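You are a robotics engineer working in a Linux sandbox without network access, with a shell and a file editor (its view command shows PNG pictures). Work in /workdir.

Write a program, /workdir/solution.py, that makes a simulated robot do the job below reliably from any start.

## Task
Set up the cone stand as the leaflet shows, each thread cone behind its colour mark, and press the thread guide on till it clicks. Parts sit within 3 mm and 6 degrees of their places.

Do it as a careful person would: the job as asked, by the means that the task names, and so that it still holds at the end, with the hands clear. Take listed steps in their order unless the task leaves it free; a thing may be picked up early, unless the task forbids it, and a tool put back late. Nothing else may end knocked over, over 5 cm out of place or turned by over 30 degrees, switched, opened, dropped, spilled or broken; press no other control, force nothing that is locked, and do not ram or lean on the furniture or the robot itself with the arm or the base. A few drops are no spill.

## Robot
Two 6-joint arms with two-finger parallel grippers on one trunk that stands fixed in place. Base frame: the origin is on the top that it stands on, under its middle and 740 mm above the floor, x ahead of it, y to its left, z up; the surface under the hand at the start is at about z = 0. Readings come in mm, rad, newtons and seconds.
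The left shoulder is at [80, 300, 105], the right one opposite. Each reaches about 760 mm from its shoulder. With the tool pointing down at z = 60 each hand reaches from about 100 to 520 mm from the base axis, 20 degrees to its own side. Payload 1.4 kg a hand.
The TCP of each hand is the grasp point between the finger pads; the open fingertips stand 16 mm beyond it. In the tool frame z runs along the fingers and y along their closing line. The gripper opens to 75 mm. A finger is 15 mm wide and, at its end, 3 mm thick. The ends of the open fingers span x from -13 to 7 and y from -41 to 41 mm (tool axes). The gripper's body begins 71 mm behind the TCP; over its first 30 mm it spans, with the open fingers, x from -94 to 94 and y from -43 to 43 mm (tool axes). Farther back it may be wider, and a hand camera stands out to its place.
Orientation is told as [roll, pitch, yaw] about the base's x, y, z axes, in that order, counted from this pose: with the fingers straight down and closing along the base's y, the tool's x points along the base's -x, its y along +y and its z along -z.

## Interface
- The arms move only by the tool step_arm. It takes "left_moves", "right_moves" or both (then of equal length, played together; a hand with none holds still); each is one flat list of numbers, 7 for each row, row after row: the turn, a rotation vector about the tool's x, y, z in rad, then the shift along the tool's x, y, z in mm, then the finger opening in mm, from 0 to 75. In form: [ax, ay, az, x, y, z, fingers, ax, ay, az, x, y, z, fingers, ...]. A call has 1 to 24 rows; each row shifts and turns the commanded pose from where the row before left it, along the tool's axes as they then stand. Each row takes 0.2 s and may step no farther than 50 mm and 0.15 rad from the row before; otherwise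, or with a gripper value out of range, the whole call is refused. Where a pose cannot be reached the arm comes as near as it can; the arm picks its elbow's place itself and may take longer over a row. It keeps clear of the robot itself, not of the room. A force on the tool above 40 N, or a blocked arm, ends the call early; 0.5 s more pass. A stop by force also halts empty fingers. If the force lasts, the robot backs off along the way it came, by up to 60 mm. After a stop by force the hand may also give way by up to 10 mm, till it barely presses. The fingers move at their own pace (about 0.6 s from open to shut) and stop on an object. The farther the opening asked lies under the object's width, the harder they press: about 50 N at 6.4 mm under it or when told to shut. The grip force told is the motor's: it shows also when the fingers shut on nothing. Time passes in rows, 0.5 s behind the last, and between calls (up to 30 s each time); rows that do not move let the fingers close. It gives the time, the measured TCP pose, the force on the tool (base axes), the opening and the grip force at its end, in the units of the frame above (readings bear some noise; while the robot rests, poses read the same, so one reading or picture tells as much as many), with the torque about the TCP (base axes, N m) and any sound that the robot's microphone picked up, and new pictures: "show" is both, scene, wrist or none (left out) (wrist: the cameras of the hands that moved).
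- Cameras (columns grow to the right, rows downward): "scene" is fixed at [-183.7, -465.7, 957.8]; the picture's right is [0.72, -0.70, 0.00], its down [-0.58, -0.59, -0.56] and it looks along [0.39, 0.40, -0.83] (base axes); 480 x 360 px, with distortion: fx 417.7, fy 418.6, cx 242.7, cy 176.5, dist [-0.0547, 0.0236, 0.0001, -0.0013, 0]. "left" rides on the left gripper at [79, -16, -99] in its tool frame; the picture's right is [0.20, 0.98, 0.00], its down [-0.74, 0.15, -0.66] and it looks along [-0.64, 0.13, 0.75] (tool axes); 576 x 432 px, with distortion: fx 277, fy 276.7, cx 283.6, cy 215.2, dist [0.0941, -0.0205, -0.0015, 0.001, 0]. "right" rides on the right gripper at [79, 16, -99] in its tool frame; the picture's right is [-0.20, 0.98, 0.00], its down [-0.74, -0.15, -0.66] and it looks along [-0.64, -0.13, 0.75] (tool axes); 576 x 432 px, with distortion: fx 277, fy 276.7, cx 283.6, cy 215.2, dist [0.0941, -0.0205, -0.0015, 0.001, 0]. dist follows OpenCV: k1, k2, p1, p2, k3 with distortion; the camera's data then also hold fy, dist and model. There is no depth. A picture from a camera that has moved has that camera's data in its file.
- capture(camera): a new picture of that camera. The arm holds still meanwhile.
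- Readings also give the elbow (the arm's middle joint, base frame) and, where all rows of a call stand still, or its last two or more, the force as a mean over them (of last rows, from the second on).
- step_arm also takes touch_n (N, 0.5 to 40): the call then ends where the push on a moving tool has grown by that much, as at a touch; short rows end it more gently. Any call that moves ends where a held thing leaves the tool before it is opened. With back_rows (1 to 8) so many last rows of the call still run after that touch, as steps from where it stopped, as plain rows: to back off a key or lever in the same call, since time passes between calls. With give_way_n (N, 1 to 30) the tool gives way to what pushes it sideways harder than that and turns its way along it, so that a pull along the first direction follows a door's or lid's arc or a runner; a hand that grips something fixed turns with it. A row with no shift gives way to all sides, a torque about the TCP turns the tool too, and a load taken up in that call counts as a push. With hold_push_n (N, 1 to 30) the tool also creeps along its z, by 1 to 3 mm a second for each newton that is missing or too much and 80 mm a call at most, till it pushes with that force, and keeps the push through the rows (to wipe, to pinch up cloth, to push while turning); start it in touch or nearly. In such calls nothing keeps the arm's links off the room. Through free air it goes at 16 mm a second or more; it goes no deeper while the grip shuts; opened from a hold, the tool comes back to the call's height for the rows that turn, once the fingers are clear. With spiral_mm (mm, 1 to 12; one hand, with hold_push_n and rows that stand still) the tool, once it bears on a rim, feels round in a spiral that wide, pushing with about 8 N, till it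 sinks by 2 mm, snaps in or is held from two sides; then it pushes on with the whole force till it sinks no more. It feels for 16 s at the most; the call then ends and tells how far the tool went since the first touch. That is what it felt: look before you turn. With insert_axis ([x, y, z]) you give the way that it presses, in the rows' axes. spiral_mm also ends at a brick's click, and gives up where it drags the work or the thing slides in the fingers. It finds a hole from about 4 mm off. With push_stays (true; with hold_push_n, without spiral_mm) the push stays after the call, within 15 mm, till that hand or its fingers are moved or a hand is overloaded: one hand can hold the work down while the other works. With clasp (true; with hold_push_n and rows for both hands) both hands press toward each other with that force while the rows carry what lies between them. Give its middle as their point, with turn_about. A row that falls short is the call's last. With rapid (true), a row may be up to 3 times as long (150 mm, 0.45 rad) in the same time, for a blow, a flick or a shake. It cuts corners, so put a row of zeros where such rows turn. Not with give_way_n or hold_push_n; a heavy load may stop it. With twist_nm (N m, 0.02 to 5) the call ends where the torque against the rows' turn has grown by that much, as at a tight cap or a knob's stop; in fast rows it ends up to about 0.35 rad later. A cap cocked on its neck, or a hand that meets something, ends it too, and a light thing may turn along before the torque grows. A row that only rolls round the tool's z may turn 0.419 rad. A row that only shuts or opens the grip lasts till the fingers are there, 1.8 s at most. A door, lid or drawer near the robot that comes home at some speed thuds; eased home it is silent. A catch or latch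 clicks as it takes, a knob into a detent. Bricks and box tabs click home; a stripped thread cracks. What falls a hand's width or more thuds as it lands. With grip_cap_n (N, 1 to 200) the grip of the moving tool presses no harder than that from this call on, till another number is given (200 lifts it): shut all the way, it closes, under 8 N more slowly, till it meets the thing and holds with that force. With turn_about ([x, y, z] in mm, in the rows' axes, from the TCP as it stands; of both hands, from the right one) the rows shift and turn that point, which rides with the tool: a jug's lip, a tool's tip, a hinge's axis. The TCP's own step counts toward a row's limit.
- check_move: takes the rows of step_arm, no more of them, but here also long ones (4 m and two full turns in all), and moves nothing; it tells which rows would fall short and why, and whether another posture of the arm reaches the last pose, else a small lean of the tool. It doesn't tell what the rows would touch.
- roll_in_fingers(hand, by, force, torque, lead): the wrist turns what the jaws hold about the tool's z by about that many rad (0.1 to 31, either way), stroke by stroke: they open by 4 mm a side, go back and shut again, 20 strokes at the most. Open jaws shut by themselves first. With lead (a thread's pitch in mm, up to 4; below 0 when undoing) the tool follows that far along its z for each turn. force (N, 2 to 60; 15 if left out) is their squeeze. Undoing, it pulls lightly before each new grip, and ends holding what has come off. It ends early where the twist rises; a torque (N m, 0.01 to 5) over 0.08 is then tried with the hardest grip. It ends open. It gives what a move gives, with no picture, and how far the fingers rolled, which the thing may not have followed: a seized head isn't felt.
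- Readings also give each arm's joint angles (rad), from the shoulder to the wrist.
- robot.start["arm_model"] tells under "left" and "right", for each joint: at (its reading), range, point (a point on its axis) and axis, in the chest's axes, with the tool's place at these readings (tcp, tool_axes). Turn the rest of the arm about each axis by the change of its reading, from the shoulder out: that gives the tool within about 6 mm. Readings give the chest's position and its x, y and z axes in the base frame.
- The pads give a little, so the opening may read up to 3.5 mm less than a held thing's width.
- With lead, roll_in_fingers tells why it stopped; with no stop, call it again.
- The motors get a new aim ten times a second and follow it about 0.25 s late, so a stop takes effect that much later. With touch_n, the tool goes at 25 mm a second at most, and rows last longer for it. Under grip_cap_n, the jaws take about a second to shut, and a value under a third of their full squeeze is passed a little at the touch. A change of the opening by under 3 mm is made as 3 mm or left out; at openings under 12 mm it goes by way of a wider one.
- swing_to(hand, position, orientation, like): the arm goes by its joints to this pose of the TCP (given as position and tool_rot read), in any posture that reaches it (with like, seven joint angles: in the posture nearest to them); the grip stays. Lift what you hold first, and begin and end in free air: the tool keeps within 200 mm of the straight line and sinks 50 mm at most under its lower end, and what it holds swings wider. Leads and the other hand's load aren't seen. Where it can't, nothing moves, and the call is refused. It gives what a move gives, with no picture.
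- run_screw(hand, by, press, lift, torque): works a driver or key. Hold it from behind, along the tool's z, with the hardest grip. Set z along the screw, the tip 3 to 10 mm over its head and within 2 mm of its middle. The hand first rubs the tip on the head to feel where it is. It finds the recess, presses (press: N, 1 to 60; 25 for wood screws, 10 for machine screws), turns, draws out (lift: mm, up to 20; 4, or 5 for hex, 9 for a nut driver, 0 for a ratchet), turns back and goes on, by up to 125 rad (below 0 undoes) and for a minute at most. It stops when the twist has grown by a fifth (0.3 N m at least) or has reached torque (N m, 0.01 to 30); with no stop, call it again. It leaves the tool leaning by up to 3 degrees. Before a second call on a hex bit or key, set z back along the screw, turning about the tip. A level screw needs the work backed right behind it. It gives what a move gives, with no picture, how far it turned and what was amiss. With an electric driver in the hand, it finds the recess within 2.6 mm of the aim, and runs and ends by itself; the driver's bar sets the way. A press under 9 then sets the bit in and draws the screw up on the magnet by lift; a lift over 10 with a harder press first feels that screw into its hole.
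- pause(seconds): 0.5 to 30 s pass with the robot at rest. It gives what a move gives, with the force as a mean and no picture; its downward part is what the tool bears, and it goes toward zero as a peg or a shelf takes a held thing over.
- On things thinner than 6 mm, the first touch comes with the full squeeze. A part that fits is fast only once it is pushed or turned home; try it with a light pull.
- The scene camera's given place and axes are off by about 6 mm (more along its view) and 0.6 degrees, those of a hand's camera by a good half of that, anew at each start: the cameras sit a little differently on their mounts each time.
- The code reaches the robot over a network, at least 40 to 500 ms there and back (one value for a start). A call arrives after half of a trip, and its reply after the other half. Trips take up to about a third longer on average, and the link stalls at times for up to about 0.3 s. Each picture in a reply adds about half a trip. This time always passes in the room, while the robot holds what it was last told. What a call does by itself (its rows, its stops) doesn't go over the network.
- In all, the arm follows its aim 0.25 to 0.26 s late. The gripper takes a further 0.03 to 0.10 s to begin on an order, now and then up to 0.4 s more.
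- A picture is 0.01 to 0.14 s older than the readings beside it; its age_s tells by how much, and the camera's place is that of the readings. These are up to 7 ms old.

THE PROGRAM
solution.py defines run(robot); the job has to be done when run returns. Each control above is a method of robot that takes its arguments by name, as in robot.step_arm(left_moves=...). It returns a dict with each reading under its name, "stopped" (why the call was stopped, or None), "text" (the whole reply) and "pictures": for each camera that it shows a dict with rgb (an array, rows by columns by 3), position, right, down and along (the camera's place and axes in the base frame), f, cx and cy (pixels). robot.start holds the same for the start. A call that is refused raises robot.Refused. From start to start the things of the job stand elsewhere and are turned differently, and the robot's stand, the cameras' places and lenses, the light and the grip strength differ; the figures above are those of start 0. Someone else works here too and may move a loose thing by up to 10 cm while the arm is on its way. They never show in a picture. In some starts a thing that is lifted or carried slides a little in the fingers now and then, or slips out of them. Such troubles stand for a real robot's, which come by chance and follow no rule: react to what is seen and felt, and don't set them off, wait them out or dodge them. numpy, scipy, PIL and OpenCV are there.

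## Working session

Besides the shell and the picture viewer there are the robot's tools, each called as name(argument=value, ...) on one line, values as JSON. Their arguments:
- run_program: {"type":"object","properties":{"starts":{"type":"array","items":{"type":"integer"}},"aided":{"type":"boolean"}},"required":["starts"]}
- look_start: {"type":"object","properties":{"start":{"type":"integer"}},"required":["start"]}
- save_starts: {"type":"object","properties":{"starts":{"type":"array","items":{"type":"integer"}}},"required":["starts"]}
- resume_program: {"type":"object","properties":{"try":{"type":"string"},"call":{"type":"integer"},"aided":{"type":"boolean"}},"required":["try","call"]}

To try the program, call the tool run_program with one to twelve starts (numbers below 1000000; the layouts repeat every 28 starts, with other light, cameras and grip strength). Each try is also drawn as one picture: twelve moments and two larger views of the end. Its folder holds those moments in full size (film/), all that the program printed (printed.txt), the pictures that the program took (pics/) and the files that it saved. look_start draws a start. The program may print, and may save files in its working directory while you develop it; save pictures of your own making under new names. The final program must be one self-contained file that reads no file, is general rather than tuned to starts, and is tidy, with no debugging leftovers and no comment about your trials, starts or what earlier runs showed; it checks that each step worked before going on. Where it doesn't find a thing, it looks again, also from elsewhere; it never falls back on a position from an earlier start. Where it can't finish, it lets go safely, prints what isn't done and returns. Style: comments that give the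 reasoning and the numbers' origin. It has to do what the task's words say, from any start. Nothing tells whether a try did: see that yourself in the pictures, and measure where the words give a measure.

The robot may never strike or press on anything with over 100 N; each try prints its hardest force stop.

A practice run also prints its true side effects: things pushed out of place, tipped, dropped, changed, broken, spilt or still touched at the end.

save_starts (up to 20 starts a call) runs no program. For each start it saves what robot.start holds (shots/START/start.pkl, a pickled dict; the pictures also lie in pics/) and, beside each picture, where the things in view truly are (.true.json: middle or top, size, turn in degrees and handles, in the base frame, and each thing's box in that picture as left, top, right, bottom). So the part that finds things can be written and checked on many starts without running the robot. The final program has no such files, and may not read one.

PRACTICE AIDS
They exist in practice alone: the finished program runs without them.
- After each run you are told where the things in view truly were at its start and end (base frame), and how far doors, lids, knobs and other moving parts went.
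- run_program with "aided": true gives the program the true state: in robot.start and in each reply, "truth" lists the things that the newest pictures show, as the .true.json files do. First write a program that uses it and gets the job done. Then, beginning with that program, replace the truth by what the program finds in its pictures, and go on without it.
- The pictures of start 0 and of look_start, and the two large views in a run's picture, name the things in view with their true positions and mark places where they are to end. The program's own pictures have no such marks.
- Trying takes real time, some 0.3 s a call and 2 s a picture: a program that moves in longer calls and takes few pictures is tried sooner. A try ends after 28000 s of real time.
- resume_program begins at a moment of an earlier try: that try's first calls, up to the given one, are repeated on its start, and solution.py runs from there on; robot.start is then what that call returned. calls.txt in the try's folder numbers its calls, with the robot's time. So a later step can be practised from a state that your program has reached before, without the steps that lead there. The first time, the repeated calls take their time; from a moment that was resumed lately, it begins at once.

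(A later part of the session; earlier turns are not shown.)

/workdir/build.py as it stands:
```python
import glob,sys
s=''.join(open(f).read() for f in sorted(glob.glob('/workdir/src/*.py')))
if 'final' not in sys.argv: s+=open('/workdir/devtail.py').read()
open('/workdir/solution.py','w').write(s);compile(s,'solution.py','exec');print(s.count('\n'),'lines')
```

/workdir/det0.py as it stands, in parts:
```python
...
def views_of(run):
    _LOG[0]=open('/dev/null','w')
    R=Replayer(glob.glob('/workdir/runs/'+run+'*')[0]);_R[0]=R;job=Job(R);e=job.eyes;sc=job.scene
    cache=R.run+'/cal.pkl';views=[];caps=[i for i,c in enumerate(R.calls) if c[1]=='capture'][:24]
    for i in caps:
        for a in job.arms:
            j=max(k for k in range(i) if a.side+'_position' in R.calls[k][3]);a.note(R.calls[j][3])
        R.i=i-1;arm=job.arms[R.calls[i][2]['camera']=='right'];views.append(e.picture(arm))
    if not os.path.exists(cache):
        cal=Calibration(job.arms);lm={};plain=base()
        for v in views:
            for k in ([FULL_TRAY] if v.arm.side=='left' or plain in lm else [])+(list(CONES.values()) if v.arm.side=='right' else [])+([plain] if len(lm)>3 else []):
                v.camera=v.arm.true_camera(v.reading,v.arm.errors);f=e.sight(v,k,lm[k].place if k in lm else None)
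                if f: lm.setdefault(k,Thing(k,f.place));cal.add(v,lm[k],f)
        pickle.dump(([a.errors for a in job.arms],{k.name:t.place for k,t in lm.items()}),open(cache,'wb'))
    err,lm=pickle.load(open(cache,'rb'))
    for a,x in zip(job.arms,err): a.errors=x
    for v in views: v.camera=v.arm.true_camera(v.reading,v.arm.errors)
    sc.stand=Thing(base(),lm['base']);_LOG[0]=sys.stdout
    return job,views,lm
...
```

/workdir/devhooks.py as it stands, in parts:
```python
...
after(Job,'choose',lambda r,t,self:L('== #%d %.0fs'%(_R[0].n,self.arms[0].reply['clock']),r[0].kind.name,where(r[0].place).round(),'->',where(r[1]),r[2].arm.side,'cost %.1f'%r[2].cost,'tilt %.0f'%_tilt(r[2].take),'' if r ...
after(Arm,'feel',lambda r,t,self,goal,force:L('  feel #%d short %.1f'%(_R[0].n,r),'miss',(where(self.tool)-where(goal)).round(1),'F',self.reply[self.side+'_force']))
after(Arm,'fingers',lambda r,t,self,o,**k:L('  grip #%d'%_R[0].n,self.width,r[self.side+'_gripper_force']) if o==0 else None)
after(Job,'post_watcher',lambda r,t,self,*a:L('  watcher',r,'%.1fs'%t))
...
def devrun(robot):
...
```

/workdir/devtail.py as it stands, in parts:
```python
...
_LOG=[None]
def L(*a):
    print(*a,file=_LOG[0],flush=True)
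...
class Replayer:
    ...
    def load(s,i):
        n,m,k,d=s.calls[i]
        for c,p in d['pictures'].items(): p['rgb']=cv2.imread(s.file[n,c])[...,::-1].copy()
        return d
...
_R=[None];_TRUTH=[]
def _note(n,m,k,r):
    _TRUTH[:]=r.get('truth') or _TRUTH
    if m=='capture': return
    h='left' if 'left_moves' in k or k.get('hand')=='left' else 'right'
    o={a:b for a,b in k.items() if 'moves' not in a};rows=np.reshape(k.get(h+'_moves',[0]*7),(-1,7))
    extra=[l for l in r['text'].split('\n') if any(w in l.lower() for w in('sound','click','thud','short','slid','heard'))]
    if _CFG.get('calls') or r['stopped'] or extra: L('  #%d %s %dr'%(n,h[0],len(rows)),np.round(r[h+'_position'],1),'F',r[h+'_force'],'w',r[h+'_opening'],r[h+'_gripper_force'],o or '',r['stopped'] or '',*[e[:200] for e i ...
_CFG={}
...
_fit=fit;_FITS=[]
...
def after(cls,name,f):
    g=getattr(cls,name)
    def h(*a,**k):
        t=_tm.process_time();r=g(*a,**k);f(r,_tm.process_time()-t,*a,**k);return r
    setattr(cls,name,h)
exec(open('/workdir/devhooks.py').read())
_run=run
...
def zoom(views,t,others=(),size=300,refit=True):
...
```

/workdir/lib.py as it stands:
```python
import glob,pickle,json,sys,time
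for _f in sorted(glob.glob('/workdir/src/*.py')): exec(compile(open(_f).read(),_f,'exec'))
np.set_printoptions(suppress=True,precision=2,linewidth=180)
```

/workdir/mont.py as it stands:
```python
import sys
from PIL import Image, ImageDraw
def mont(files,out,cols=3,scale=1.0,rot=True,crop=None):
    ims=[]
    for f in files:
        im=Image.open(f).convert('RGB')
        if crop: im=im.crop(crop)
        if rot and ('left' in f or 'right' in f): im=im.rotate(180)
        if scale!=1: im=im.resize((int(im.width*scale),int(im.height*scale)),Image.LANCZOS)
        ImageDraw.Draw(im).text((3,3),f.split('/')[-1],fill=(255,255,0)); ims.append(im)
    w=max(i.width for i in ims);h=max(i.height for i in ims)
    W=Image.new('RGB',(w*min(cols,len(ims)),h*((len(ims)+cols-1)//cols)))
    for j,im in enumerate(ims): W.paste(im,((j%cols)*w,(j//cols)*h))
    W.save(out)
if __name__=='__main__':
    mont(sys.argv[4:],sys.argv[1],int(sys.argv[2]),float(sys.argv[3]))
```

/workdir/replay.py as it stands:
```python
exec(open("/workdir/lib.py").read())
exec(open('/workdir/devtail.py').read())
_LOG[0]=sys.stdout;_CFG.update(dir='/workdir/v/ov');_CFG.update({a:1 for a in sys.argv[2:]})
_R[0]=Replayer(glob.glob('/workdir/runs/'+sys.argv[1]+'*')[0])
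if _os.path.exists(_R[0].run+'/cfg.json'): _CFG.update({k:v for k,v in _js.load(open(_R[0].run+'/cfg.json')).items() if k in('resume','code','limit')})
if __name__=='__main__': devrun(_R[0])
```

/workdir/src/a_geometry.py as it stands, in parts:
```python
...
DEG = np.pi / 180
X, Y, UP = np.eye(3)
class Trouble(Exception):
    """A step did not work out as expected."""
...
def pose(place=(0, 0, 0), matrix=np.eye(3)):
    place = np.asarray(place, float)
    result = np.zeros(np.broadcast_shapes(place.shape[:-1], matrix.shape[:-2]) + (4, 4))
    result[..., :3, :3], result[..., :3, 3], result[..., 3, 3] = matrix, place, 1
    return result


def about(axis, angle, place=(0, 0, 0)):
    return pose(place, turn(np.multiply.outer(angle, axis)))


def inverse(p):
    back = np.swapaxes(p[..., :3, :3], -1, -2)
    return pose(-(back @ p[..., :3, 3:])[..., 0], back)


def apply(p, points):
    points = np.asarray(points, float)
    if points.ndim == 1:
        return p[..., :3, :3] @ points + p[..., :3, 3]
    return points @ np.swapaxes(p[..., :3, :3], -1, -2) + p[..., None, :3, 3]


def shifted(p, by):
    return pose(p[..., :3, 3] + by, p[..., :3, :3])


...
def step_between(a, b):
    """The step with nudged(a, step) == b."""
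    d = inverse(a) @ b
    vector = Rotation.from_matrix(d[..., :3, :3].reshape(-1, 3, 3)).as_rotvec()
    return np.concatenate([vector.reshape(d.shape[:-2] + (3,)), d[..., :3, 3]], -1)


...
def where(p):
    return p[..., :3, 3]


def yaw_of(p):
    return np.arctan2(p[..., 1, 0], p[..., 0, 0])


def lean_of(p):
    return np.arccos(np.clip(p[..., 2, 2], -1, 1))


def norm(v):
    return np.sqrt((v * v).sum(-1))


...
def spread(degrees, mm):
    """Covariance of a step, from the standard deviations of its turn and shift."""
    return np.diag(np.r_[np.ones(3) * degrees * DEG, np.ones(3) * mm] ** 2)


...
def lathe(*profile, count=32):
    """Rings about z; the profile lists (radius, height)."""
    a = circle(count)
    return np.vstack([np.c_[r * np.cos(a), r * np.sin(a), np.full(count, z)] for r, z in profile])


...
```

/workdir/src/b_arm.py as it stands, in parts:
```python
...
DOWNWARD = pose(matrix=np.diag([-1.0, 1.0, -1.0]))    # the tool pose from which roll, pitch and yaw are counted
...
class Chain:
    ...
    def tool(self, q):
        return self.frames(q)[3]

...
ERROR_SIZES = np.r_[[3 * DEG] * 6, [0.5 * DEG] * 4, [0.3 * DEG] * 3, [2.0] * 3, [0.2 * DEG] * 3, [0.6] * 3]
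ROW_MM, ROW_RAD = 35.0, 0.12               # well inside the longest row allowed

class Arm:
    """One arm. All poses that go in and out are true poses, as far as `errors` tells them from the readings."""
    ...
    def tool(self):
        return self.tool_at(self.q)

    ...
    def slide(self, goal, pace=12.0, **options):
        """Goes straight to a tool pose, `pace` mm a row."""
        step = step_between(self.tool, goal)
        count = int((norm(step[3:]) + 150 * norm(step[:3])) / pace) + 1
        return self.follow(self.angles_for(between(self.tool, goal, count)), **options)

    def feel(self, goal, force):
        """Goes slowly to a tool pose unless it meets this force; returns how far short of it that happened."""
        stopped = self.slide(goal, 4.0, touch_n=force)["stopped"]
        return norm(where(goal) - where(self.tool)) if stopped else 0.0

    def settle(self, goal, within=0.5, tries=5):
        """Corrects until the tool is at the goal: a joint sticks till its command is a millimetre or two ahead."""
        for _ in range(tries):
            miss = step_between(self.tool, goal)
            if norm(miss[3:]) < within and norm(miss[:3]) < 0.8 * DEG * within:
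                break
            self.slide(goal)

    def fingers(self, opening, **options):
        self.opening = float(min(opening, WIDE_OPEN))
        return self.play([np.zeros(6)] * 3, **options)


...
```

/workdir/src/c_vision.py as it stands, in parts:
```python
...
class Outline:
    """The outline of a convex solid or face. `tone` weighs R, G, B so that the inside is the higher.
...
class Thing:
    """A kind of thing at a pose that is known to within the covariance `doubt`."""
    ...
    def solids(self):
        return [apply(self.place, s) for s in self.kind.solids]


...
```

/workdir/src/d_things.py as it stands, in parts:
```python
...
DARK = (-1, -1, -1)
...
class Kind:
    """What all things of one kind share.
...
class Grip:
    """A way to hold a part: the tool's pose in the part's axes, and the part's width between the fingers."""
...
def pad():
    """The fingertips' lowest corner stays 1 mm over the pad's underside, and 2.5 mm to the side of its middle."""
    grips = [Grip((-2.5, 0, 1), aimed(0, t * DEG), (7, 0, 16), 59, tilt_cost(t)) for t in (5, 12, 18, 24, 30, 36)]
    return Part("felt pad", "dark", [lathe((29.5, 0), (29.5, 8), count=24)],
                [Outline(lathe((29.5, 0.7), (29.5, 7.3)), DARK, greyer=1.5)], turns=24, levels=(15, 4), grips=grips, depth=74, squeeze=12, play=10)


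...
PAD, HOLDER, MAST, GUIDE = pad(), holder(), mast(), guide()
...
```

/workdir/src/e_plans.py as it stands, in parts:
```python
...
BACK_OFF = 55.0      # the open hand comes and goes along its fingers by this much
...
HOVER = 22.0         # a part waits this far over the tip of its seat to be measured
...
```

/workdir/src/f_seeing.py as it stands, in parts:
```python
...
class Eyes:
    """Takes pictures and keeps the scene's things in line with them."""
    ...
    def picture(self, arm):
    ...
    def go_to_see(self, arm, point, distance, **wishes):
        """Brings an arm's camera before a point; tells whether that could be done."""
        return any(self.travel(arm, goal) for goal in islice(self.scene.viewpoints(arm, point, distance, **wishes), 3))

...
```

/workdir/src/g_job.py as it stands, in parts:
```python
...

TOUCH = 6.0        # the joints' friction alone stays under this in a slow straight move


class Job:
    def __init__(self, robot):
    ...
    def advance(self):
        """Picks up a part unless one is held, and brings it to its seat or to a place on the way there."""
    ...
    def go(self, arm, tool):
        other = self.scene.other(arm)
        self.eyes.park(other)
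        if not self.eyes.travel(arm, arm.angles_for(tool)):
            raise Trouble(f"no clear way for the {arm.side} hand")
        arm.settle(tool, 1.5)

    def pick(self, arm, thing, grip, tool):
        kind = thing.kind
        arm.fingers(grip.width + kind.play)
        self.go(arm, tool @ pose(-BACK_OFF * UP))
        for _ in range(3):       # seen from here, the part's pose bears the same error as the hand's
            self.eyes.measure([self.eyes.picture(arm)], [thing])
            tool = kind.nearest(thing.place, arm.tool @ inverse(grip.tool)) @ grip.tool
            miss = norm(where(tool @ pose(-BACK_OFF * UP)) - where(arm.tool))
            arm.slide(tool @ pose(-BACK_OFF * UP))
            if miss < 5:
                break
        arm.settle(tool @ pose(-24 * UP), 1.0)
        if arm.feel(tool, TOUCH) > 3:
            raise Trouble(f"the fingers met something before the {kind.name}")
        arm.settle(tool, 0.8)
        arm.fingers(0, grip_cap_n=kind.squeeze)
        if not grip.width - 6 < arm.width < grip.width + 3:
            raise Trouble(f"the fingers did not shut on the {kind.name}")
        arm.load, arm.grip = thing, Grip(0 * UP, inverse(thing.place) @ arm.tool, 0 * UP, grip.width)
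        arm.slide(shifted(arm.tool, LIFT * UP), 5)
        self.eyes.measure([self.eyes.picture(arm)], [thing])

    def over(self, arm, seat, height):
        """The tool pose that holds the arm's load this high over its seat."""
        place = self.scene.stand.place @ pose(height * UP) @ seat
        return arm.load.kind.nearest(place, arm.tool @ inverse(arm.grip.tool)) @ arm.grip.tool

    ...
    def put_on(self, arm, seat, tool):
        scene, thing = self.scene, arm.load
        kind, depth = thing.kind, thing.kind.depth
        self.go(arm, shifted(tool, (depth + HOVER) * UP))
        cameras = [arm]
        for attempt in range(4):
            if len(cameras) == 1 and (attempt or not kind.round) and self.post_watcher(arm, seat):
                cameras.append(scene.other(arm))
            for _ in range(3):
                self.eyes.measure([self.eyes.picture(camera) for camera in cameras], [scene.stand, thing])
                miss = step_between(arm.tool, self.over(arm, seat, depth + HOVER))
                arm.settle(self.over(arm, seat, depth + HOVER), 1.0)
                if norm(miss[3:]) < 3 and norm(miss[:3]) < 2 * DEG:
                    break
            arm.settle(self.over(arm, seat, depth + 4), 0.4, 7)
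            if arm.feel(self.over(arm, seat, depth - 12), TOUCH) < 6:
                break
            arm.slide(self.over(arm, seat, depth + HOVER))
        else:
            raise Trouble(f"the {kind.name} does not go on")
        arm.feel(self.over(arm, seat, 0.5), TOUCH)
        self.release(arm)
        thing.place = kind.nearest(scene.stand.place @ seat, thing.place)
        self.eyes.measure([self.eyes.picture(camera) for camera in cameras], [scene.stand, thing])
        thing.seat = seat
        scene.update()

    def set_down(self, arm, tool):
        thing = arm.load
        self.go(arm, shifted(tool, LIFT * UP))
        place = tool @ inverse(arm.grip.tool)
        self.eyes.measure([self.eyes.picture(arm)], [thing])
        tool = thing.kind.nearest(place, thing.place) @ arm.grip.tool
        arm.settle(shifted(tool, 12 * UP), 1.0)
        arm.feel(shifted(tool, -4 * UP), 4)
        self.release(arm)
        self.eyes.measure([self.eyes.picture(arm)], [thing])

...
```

```bash
cd /workdir; python3 - <<'E'
import re
p='src/b_arm.py';s=open(p).read()
a=s.index('    def feel(self');b=s.index('    def fingers(self')
s=s[:a]+'''    def approach(self, goal, way, within=1.0):
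        """Comes to a tool pose along the direction `way`; returns how far short of it the hand was held up.

        A joint at rest sticks and then jumps, but one that keeps going one way keeps a steady lag. So the rest of
        the way is halved again and again, and each step makes up for the one before.
        """
        lost = 0.0
        for _ in range(10):
            miss = where(goal) - where(self.tool)
            rest = miss @ way
            if rest < -2 or (rest < 1.5 and norm(miss - rest * way) < within):
                break
            aim = shifted(goal, -max(0, rest / 2 - 2) * way)
            stopped = self.slide(aim, 3.5, touch_n=TOUCH)["stopped"]
            lost += DEAD_BAND if stopped else (where(aim) - where(self.tool)) @ way
            if lost > 1.9 * DEAD_BAND:
                return (where(goal) - where(self.tool)) @ way
        return 0.0

    def sink(self, depth, force=TOUCH):
        """Goes straight down from where the tool is, till it bears on something; returns how far it got."""
        goal = shifted(self.tool, -depth * UP)
        for _ in range(4):       # friction may pass for a touch, but not twice at one place
            before = where(self.tool)[2]
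            stopped = self.slide(shifted(self.tool, (where(goal)[2] - before) * UP), 4.0, touch_n=force)["stopped"]
            if not stopped or before - where(self.tool)[2] < 2:
                break
        return depth - (where(self.tool) - where(goal))[2]

'''+s[b:]
s=s.replace('''ROW_MM, ROW_RAD = 35.0, 0.12 ''','''DEAD_BAND = 7.0                            # by how much a command may turn back before the tool follows
TOUCH = 10.0                               # friction alone seldom shows as that much in a slow, straight move
ROW_MM, ROW_RAD = 35.0, 0.12 ''')
open(p,'w').write(s)

p='src/d_things.py';s=open(p).read()
s=s.replace('Grip((-2.5, 0, 1), aimed','Grip((-2.5, 0, 0), aimed')
open(p,'w').write(s)

p='src/g_job.py';s=open(p).read()
s=s.replace('''TOUCH = 6.0        # the joints' friction alone stays under this in a slow straight move


''','')
s=s.replace('''        arm.settle(tool, 1.5)
''','')
s=s.replace('''            miss = norm(where(tool @ pose(-BACK_OFF * UP)) - where(arm.tool))
            arm.slide(tool @ pose(-BACK_OFF * UP))
            if miss < 5:
                break
        arm.settle(tool @ pose(-24 * UP), 1.0)
        if arm.feel(tool, TOUCH) > 3:
            raise Trouble(f"the fingers met something before the {kind.name}")
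        arm.settle(tool, 0.8)
''','''            if norm(where(tool @ pose(-BACK_OFF * UP)) - where(arm.tool)) < 7:
                break
            arm.slide(tool @ pose(-BACK_OFF * UP))
        if arm.approach(tool, tool[:3, 2], 1.5) > 4:
            raise Trouble(f"the fingers met something before the {kind.name}")
''')
s=s.replace('''                arm.settle(self.over(arm, seat, depth + HOVER), 1.0)
                if norm(miss[3:]) < 3 and norm(miss[:3]) < 2 * DEG:
                    break
            arm.settle(self.over(arm, seat, depth + 4), 0.4, 7)
            if arm.feel(self.over(arm, seat, depth - 12), TOUCH) < 6:
                break
''','''                if norm(miss[3:]) < 6 and norm(miss[:3]) < 2 * DEG:
                    break
                arm.slide(self.over(arm, seat, depth + HOVER), 4)
            arm.approach(self.over(arm, seat, depth + 4), -UP, 0.6)
            if arm.sink(22) > 14:
                break
''')
s=s.replace('''        arm.feel(self.over(arm, seat, 0.5), TOUCH)
''','''        arm.sink((where(arm.tool) - where(self.over(arm, seat, -3)))[2])
''')
s=s.replace('''        arm.settle(shifted(tool, 12 * UP), 1.0)
        arm.feel(shifted(tool, -4 * UP), 4)
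''','''        arm.approach(shifted(tool, 10 * UP), -UP, 3.0)
        arm.sink((where(arm.tool) - where(tool))[2] + 6)
''')
open(p,'w').write(s)

p='devhooks.py';s=open(p).read()
a=s.index("after(Arm,'feel'");b=s.index("after(Arm,'fingers'")
s=s[:a]+'''after(Arm,'approach',lambda r,t,self,goal,*a:L('  appr #%d short %.1f'%(_R[0].n,r),'miss',(where(self.tool)-where(goal)).round(1),(step_between(goal,self.tool)[:3]/DEG).round(1),'F',self.reply[self.side+'_force']))
after(Arm,'sink',lambda r,t,self,depth,*a,**k:L('  sink #%d %.1f of %.1f'%(_R[0].n,r,depth),'F',self.reply[self.side+'_force']))
'''+s[b:]
open(p,'w').write(s)
E
sed -i "s/r\['stopped'\] or '',\*\[e\[:200\]/(r['stopped'] or '')[:110],*[e[:200]/" devtail.py
echo '{"resume":["012_start3",67],"draw":1,"limit":5}' > devcfg.json; python3 build.py
```

```text
1646 lines
```

resume_program(try="012_start3", call=67)

```text
start 3: the program ran to its end; ended at 261 s after 12 calls; force stops 0; side effects: cone pad is still touched; picture: runs/014_start3/film.png
truly, at the start (base frame, mm): cone stand base middle [285.0, -120.0, 42.0], turned -85.0 degrees; flat mast middle [412.0, 147.0, 106.0], turned -90.0 degrees; felt pad middle [261.0, 300.0, 19.0], turned -90.0 degrees; cone holder middle [334.0, 201.0, 29.0], turned 92.0 degrees; yellow thread cone middle [431.0, -419.0, 61.0], turned -102.0 degrees; felt pad middle [261.0, 224.0, 19.0], turned -90.0 degrees; cone holder middle [336.0, 148.0, 29.0], turned -90.0 degrees; green thread cone middle [316.0, -492.0, 61.0], turned -102.0 degrees; felt pad middle [260.0, 148.0, 19.0], turned -90.0 degrees; cone holder middle [441.0, 328.0, 29.0], turned 139.0 degrees; red thread cone middle [410.0, -512.0, 61.0], turned -102.0 degrees; felt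 pad middle [337.0, 300.0, 19.0], turned -90.0 degrees; cone holder middle [436.0, 187.0, 29.0], turned 169.0 degrees; blue thread cone middle [337.0, -398.0, 61.0], turned -102.0 degrees; thread guide middle [410.0, -69.0, 22.0], turned -88.0 degrees; thread cone board middle [373.0, -455.0, 12.0], turned -102.0 degrees
truly, at the end (base frame, mm): cone stand base middle [285.0, -120.0, 42.0], turned -85.0 degrees; flat mast middle [412.0, 147.0, 106.0], turned -90.0 degrees; felt pad middle [261.0, 300.0, 19.0], turned -90.0 degrees; cone holder middle [334.0, 201.0, 29.0], turned 92.0 degrees; yellow thread cone middle [431.0, -419.0, 61.0], turned -102.0 degrees; felt pad middle [261.0, 224.0, 19.0], turned -90.0 degrees; cone holder middle [336.0, 148.0, 29.0], turned -90.0 degrees; green thread cone middle [316.0, -492.0, 61.0], turned -102.0 degrees; felt pad middle [261.0, 148.0, 19.0], turned -91.0 degrees; cone holder middle [441.0, 328.0, 29.0], turned 139.0 degrees; red thread cone middle [410.0, -512.0, 61.0], turned -102.0 degrees; felt pad middle [337.0, 300.0, 19.0], turned -90.0 degrees; cone holder middle [436.0, 187.0, 29.0], turned 169.0 degrees; blue thread cone middle [337.0, -398.0, 61.0], turned -102.0 degrees; thread guide middle [410.0, -69.0, 22.0], turned -88.0 degrees; pad and holder board middle [337.0, 224.0, 17.0], turned -90.0 degrees
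gers did not shut on the {kind.name}")
<run_path>.Trouble: the fingers did not shut on the felt pad
```

```bash
cd /workdir; cat runs/014*/dev.log | cut -c1-220
```

```text
== #67 228s felt pad [251. 146.  13.] -> [132.   0.  10.] right cost 1.5 tilt 24  0.0s
  see #74 v1 pad d[-0.7  0.5 -0.5] 0.7deg s0.79 n49 at [250.8 146.1  12.7] 
  appr #78 short 0.0 miss [-0.1 -1.2 -0.2] [ 0.1  0.3 -0. ] F [-1.4, -3.2, 0.0]
  grip #79 49.4 6.4
Traceback (most recent call last):
  File "solution.py", line 1634, in run
    try: devrun(_R[0])
         ~~~~~~^^^^^^^
  File "<string>", line 63, in devrun
  File "solution.py", line 1549, in work
    self.advance()
    ~~~~~~~~~~~~^^
  File "<string>", line 55, in advance
  File "solution.py", line 1453, in advance
    self.pick(leg.arm, thing, leg.grip, leg.take)
    ~~~~~~~~~^^^^^^^^^^^^^^^^^^^^^^^^^^^^^^^^^^^^
  File "solution.py", line 1482, in pick
    raise Trouble(f"the fingers did not shut on the {kind.name}")
<run_path>.Trouble: the fingers did not shut on the felt pad

real 30 s cpu 1 s calls 79
```

```bash
cd /workdir; ls runs/014*/film runs/014*/ov runs/014*/pics; cat runs/014*/calls.txt | tail -4 | cut -c1-250; cat > lastcall.py <<'E'
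import pickle,glob,sys
f=open(glob.glob('/workdir/runs/'+sys.argv[1]+'*')[0]+'/calls.pkl','rb');C={}
try:
    while 1:c=pickle.load(f);C[c[0]]=c
except EOFError:pass
for n in sys.argv[2:] or [max(C)]:
    n,m,k,d=C[int(n)];print(n,m,{a:b for a,b in k.items() if 'moves' not in a},list(d)[-6:]);h='left' if 'left_moves' in k else 'right'
    print('\n'.join(l for l in d['text'].split('\n') if not l.startswith(('left_','right_','chest')) or l.startswith(tuple(h+x for x in('_op','_gr','_force')))))
E
python3 lastcall.py 014
```

```text
runs/014_start3/film:
00_228s.png
01_228s.png
02_243s.png
03_243s.png
04_243s.png
05_243s.png
06_257s.png
07_257s.png
08_257s.png
09_257s.png
10_261s.png
11_261s.png

runs/014_start3/ov:
074_felt_pad.jpg

runs/014_start3/pics:
093_left.json
093_left.png
101_right.json
101_right.png
76 255.6 s step_arm
77 257.0 s step_arm
78 258.2 s step_arm
79 260.5 s step_arm
79 step_arm {'grip_cap_n': 12} ['right_joint angles', 'right_elbow', "right joints allow a turn about the tool's z of", 'chest position', 'chest axes', 'pictures']
clock: 260.5
right_force: [-1.8, -2.8, 0.5]
right_opening: 49.4
right_gripper_force: 6.4
right joints allow a turn about the tool's z of: [1.92, -2.094]
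```

View /workdir/runs/014_start3/film.png

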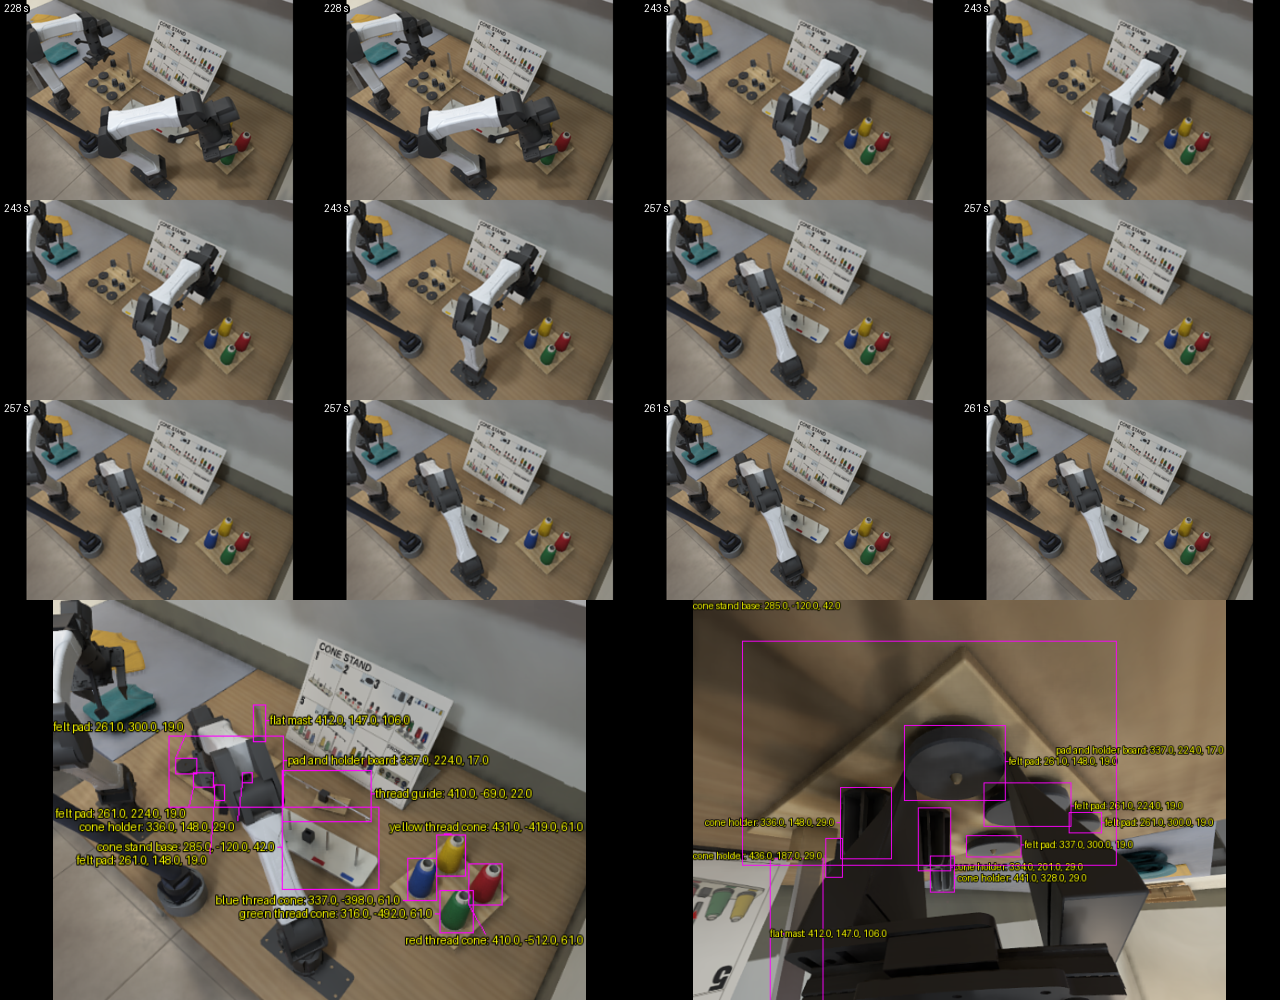

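```bash
cd /workdir; cat > setexp.py <<'E'
import json,sys
d={"resume":[sys.argv[1],int(sys.argv[2])],"draw":1}
for a in sys.argv[3:]:
    if a.endswith('.py'): d['code']=open('/workdir/'+a).read()
    else: k,v=a.split('=');d[k]=int(v)
json.dump(d,open('/workdir/devcfg.json','w'))
E
cat > exp1.py <<'E'
arm=job.arms[1];sc=job.scene
try: job.advance()
except Trouble: pass
job.eyes.picture(arm)
def st(t): L(t,arm.width,arm.reply['right_gripper_force'],arm.reply['clock'])
for i in range(2): arm.fingers(0);st('wait')
for cap in (4,8,12,20,35):
    arm.fingers(69);arm.fingers(0,grip_cap_n=cap);st(cap);arm.fingers(0);st(cap)
job.eyes.picture(arm)
arm.fingers(69);arm.fingers(0,grip_cap_n=12);st(12)
arm.slide(shifted(arm.tool,35*UP),5);st('lift')
job.eyes.picture(arm)
job.eyes.go_to_see(job.arms[0],where(arm.tool),130,steep=0.2)
job.eyes.picture(job.arms[0])
raise Enough
E
python3 setexp.py 012_start3 67 exp1.py
```

```text
(no output)
```

resume_program(try="012_start3", call=67)

```text
start 3: the program ran to its end; ended at 313 s after 39 calls; force stops 0; side effects: cone pad is still touched; picture: runs/015_start3/film.png
truly, at the start (base frame, mm): cone stand base middle [285.0, -120.0, 42.0], turned -85.0 degrees; flat mast middle [412.0, 147.0, 106.0], turned -90.0 degrees; felt pad middle [261.0, 300.0, 19.0], turned -90.0 degrees; cone holder middle [334.0, 201.0, 29.0], turned 92.0 degrees; yellow thread cone middle [431.0, -419.0, 61.0], turned -102.0 degrees; felt pad middle [261.0, 224.0, 19.0], turned -90.0 degrees; cone holder middle [336.0, 148.0, 29.0], turned -90.0 degrees; green thread cone middle [316.0, -492.0, 61.0], turned -102.0 degrees; felt pad middle [260.0, 148.0, 19.0], turned -90.0 degrees; cone holder middle [441.0, 328.0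, 29.0], turned 139.0 degrees; red thread cone middle [410.0, -512.0, 61.0], turned -102.0 degrees; felt pad middle [337.0, 300.0, 19.0], turned -90.0 degrees; cone holder middle [436.0, 187.0, 29.0], turned 169.0 degrees; blue thread cone middle [337.0, -398.0, 61.0], turned -102.0 degrees; thread guide middle [410.0, -69.0, 22.0], turned -88.0 degrees; thread cone board middle [373.0, -455.0, 12.0], turned -102.0 degrees
truly, at the end (base frame, mm): cone stand base middle [285.0, -120.0, 42.0], turned -85.0 degrees; flat mast middle [412.0, 147.0, 106.0], turned -90.0 degrees; felt pad middle [261.0, 300.0, 19.0], turned -90.0 degrees; cone holder middle [334.0, 201.0, 29.0], turned 92.0 degrees; yellow thread cone middle [431.0, -419.0, 61.0], turned -102.0 degrees; felt pad middle [261.0, 224.0, 19.0], turned -90.0 degrees; cone holder middle [336.0, 148.0, 29.0], turned -90.0 degrees; green thread cone middle [316.0, -492.0, 61.0], turned -102.0 degrees; felt pad middle [260.0, 148.0, 48.0], turned -92.0 degrees; cone holder middle [441.0, 328.0, 29.0], turned 139.0 degrees; red thread cone middle [410.0, -512.0, 61.0], turned -102.0 degrees; felt pad middle [337.0, 300.0, 19.0], turned -90.0 degrees; cone holder middle [436.0, 187.0, 29.0], turned 169.0 degrees; blue thread cone middle [337.0, -398.0, 61.0], turned -102.0 degrees; thread guide middle [410.0, -69.0, 22.0], turned -88.0 degrees; pad and holder board middle [337.0, 224.0, 17.0], turned -90.0 degrees
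```

```bash
cd /workdir; cat runs/015*/dev.log | cut -c1-220; python3 mont.py v/a.png 2 1 $(ls runs/015*/pics/*.png | tail -4)
```

```text
== #67 228s felt pad [251. 146.  13.] -> [132.   0.  10.] right cost 1.5 tilt 24  0.0s
  see #74 v1 pad d[-0.6  0.6 -0.5] 0.6deg s0.81 n50 at [250.9 146.2  12.7] 
  appr #78 short 0.0 miss [-0.4  0.6  0.7] [0.  0.1 0.1] F [-1.4, -1.3, -0.1]
  grip #79 49.7 7.9
  grip #81 44.6 8.7
wait 44.6 8.7 262.2
  grip #82 44.6 7.8
wait 44.6 7.8 263.6
  grip #84 50.8 8.5
4 50.8 8.5 267.5
  grip #85 49.7 4.0
4 49.7 4.0 268.9
  grip #87 51.3 12.5
8 51.3 12.5 272.6
  grip #88 48.1 5.1
8 48.1 5.1 274.2
  grip #90 50.2 10.8
12 50.2 10.8 278.0
  grip #91 44.3 7.7
12 44.3 7.7 279.4
  grip #93 49.7 6.9
20 49.7 6.9 283.1
  grip #94 42.4 13.0
20 42.4 13.0 284.5
  grip #96 37.8 30.0
35 37.8 30.0 289.1
  grip #97 37.5 28.4
35 37.5 28.4 290.5
  grip #100 48.6 11.0
12 48.6 11.0 295.1
lift 44.6 8.1 297.5
limit reached
real 100 s cpu 1 s calls 106
```

View /workdir/v/a.png

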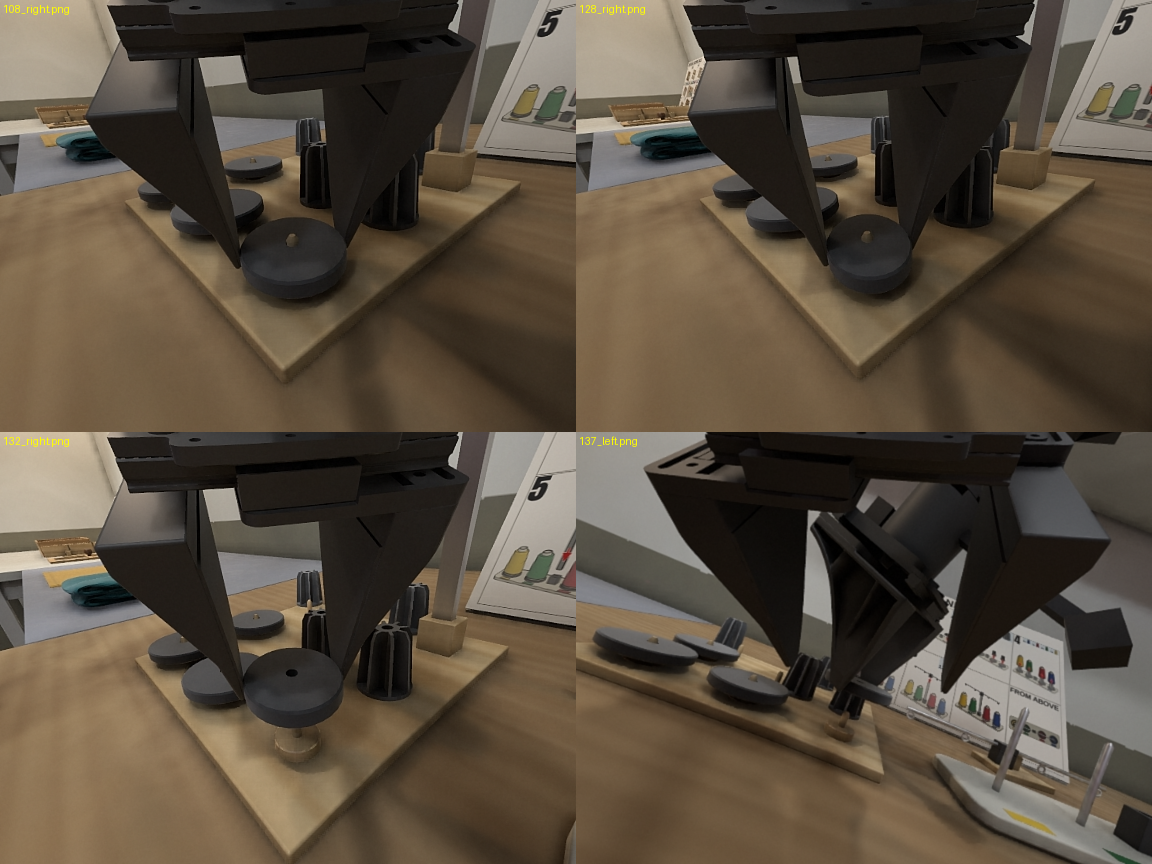

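```bash
cd /workdir; cat > exp1.py <<'E'
arm=job.arms[1];sc=job.scene
f=Arm.fingers
def g(self,o,**k):
    if o==0: raise Trouble
    return f(self,o,**k)
Arm.fingers=g
try: job.advance()
except Trouble: pass
job.eyes.picture(arm)
def st(t): L(t,_R[0].n,arm.width,arm.reply['right_gripper_force'],arm.reply['clock'])
for o in (60,57,54,51):
    arm.fingers(o);st(o);job.eyes.picture(arm)
arm.fingers(69);arm.fingers(54);st(54)
arm.slide(shifted(arm.tool,35*UP),5);st('lift')
job.eyes.picture(arm)
raise Enough
E
python3 setexp.py 012_start3 67 exp1.py; grep -h -A12 '"felt pad"' shots/3/pics/000_left.true.json | tr -d ' \n' | cut -c1-300
```

```text
{"time_s":0.0,"things":[{"name":"conestandbase","centre":[285.0,-120.0,42.0],"size":[344.0,96.0,84.0],"yaw":-85.0,"tilt":0,"foot_top_z":[0.0,84.0]},{"name":"flatmast","centre":[412.0,147.0,106.0],"size":[14.0,8.0,196.0],"yaw":-90.0,"tilt":0,"foot_top_z":[8.0,204.0],"box":[-16,75,65,135]},{"name":"fe
```

resume_program(try="012_start3", call=67)

```text
start 3: the program ran to its end; ended at 274 s after 26 calls; force stops 0; side effects: cone pad is still touched; picture: runs/016_start3/film.png
truly, at the start (base frame, mm): cone stand base middle [285.0, -120.0, 42.0], turned -85.0 degrees; flat mast middle [412.0, 147.0, 106.0], turned -90.0 degrees; felt pad middle [261.0, 300.0, 19.0], turned -90.0 degrees; cone holder middle [334.0, 201.0, 29.0], turned 92.0 degrees; yellow thread cone middle [431.0, -419.0, 61.0], turned -102.0 degrees; felt pad middle [261.0, 224.0, 19.0], turned -90.0 degrees; cone holder middle [336.0, 148.0, 29.0], turned -90.0 degrees; green thread cone middle [316.0, -492.0, 61.0], turned -102.0 degrees; felt pad middle [260.0, 148.0, 19.0], turned -90.0 degrees; cone holder middle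 [441.0, 328.0, 29.0], turned 139.0 degrees; red thread cone middle [410.0, -512.0, 61.0], turned -102.0 degrees; felt pad middle [337.0, 300.0, 19.0], turned -90.0 degrees; cone holder middle [436.0, 187.0, 29.0], turned 169.0 degrees; blue thread cone middle [337.0, -398.0, 61.0], turned -102.0 degrees; thread guide middle [410.0, -69.0, 22.0], turned -88.0 degrees; thread cone board middle [373.0, -455.0, 12.0], turned -102.0 degrees
truly, at the end (base frame, mm): cone stand base middle [285.0, -120.0, 42.0], turned -85.0 degrees; flat mast middle [412.0, 147.0, 106.0], turned -90.0 degrees; felt pad middle [261.0, 300.0, 19.0], turned -90.0 degrees; cone holder middle [334.0, 201.0, 29.0], turned 92.0 degrees; yellow thread cone middle [431.0, -419.0, 61.0], turned -102.0 degrees; felt pad middle [261.0, 224.0, 19.0], turned -90.0 degrees; cone holder middle [336.0, 148.0, 29.0], turned -90.0 degrees; green thread cone middle [316.0, -492.0, 61.0], turned -102.0 degrees; felt pad middle [260.0, 147.0, 49.0], turned -91.0 degrees; cone holder middle [440.0, 328.0, 29.0], turned 139.0 degrees; red thread cone middle [410.0, -512.0, 61.0], turned -102.0 degrees; felt pad middle [337.0, 300.0, 19.0], turned -90.0 degrees; cone holder middle [436.0, 187.0, 29.0], turned 169.0 degrees; blue thread cone middle [337.0, -398.0, 61.0], turned -102.0 degrees; thread guide middle [410.0, -69.0, 22.0], turned -88.0 degrees; pad and holder board middle [337.0, 224.0, 17.0], turned -90.0 degrees
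```

```bash
cd /workdir; cat runs/016*/dev.log | cut -c1-220; cat > sq.py <<'E'
import sys;sys.argv=['x','016']
exec(open('/workdir/replay.py').read().replace("__name__=='__main__'","0"))
V=[];pic=Eyes.picture
def p2(self,arm):
    v=pic(self,arm);V.append((v,arm.tool,arm.width,[t for t in self.scene.things]));return v
Eyes.picture=p2;_LOG[0]=open('/dev/null','w');devrun(_R[0]);_LOG[0]=sys.stdout
ims=[]
for v,tool,w,things in V:
    pad0=min([t for t in things if t.kind is PAD],key=lambda t:norm(where(t.place)-(251,146,13)))
    P=about(UP,yaw_of(tool@DOWNWARD),where(pad0.place)+UP*(30 if v is V[-1][0] else 0));others=[t for t in things if t is not pad0]
    best=[]
    for a in (29.5,):
      for b in np.arange(24,30.6,.5):
        S=(a/29.5,b/29.5,1)
        k=Kind('p','dark',[PAD.solids[0]*S],[Outline(lathe((29.5,.7),(29.5,7.3))*S,DARK,greyer=1.5),Outline(lathe((3.5,8))*S,DARK,facing=UP,weight=1 if v is V[-1][0] else 1e-6)],turns=24)
        t=_fit([v],[Thing(k,P,spread(1,3))],others,(10,6,4,3,2,2))[0];best.append((t.support,a,b,t,apply(inverse(tool),apply(t.place,4*UP))))
    print('w',w);[print('   b %.1f s %.2f n%d'%(b,s,t.count),where(t.place).round(1),'tool',c.round(1),'l%.1f'%(lean_of(t.place)/DEG)) for s,a,b,t,c in best if s>max(x[0] for x in best)-.06]
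    ims.append(zoom([v],max(best,key=lambda x:x[0])[3],others,290)[0])
cv2.imwrite('v/a.png',np.vstack([np.hstack(ims[:4]),np.hstack((ims[4:]+[ims[0]*0])[:4])]))
E
python3 sq.py
```

```text
== #67 228s felt pad [251. 146.  13.] -> [132.   0.  10.] right cost 1.5 tilt 24  0.0s
  see #74 v1 pad d[-0.6  0.6 -0.5] 0.6deg s0.81 n50 at [250.9 146.2  12.7] 
  appr #80 short 0.0 miss [-0.5 -0.7 -3.4] [0.2 0.3 0. ] F [0.2, 1.1, -0.1]
60 82 59.9 0.1 262.2
57 84 57.0 0.6 264.0
  #86 r 3r [257.7 159.8  40.2] F [-1.1, -0.1, -1.0] w 53.5 1.3  stopped in row 3 (right hand): the held thing left the tool; the commanded pose is now the measured one
54 86 53.5 1.3 265.6
  #88 r 3r [257.3 160.   40.3] F [-0.1, 0.0, 0.2] w 51.0 2.7  stopped in row 3 (right hand): the held thing left the tool; the commanded pose is now the measured one
51 88 51.0 2.7 267.2
54 91 54.3 1.4 270.8
lift 92 54.3 1.3 273.0
limit reached
real 53 s cpu 1 s calls 93
w 69.1
   b 29.0 s 0.82 n53 [250.  144.9  14.2] tool [ 2.5  4.3 67.8] l0.5
   b 29.5 s 0.81 n52 [250.8 146.1  12.7] tool [ 1.7  4.2 69.7] l0.2
   b 30.0 s 0.81 n52 [251.8 147.5  11.1] tool [ 0.9  4.  71.9] l0.8
   b 30.5 s 0.79 n52 [252.4 148.1  10.3] tool [ 0.5  3.7 72.9] l1.2
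w 69.1
   b 29.0 s 0.67 n51 [250.3 142.8  15.6] tool [ 1.3 -0.4  6.2] l0.7
w 59.9
   b 30.0 s 0.68 n39 [252.7 146.2  13.9] tool [-2.2 -0.7  8.5] l0.4
   b 30.5 s 0.65 n36 [252.9 146.3  13.8] tool [-2.4 -0.9  8.8] l0.3
w 57.0
   b 27.0 s 0.54 n32 [250.1 142.3  16.6] tool [ 1.1 -0.3  4.6] l0.6
   b 27.5 s 0.58 n34 [250.6 142.6  16.3] tool [ 0.7 -0.6  5.1] l0.7
   b 28.0 s 0.58 n34 [251.3 143.4  15.7] tool [ 0.1 -0.8  6.1] l1.1
   b 28.5 s 0.56 n33 [251.2 143.4  15.8] tool [ 0.  -0.8  5.9] l1.3
   b 29.0 s 0.57 n32 [251.7 143.9  15.5] tool [-0.5 -0.9  6.5] l1.4
   b 29.5 s 0.56 n32 [252.  144.5  15.3] tool [-1.  -0.9  7. ] l1.4
w 53.5
   b 27.0 s 0.69 n36 [250.3 145.1  16.5] tool [-0.4 -0.8  6.6] l1.4
w 51.0
   b 25.5 s 0.75 n38 [250.9 143.7  17.1] tool [ 0.3 -0.6  5.6] l1.0
   b 26.0 s 0.71 n36 [251.4 144.4  16.7] tool [-0.3 -0.7  6.3] l1.3
   b 26.5 s 0.71 n35 [251.9 144.9  16.4] tool [-0.8 -0.9  6.9] l1.5
w 54.3
   b 27.0 s 1.00 n48 [250.6 144.3  44.6] tool [-0.1  0.   8.2] l0.7
   b 27.5 s 1.00 n48 [251.2 144.8  44.1] tool [-0.6 -0.2  9. ] l0.7
   b 28.0 s 1.00 n48 [251.9 145.6  43.5] tool [-1.3 -0.4 10. ] l0.7
   b 28.5 s 1.00 n48 [252.6 146.6  42.8] tool [-2.  -0.6 11.1] l1.0
   b 29.0 s 1.00 n49 [253.1 147.2  42.3] tool [-2.5 -0.7 11.8] l1.1
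```

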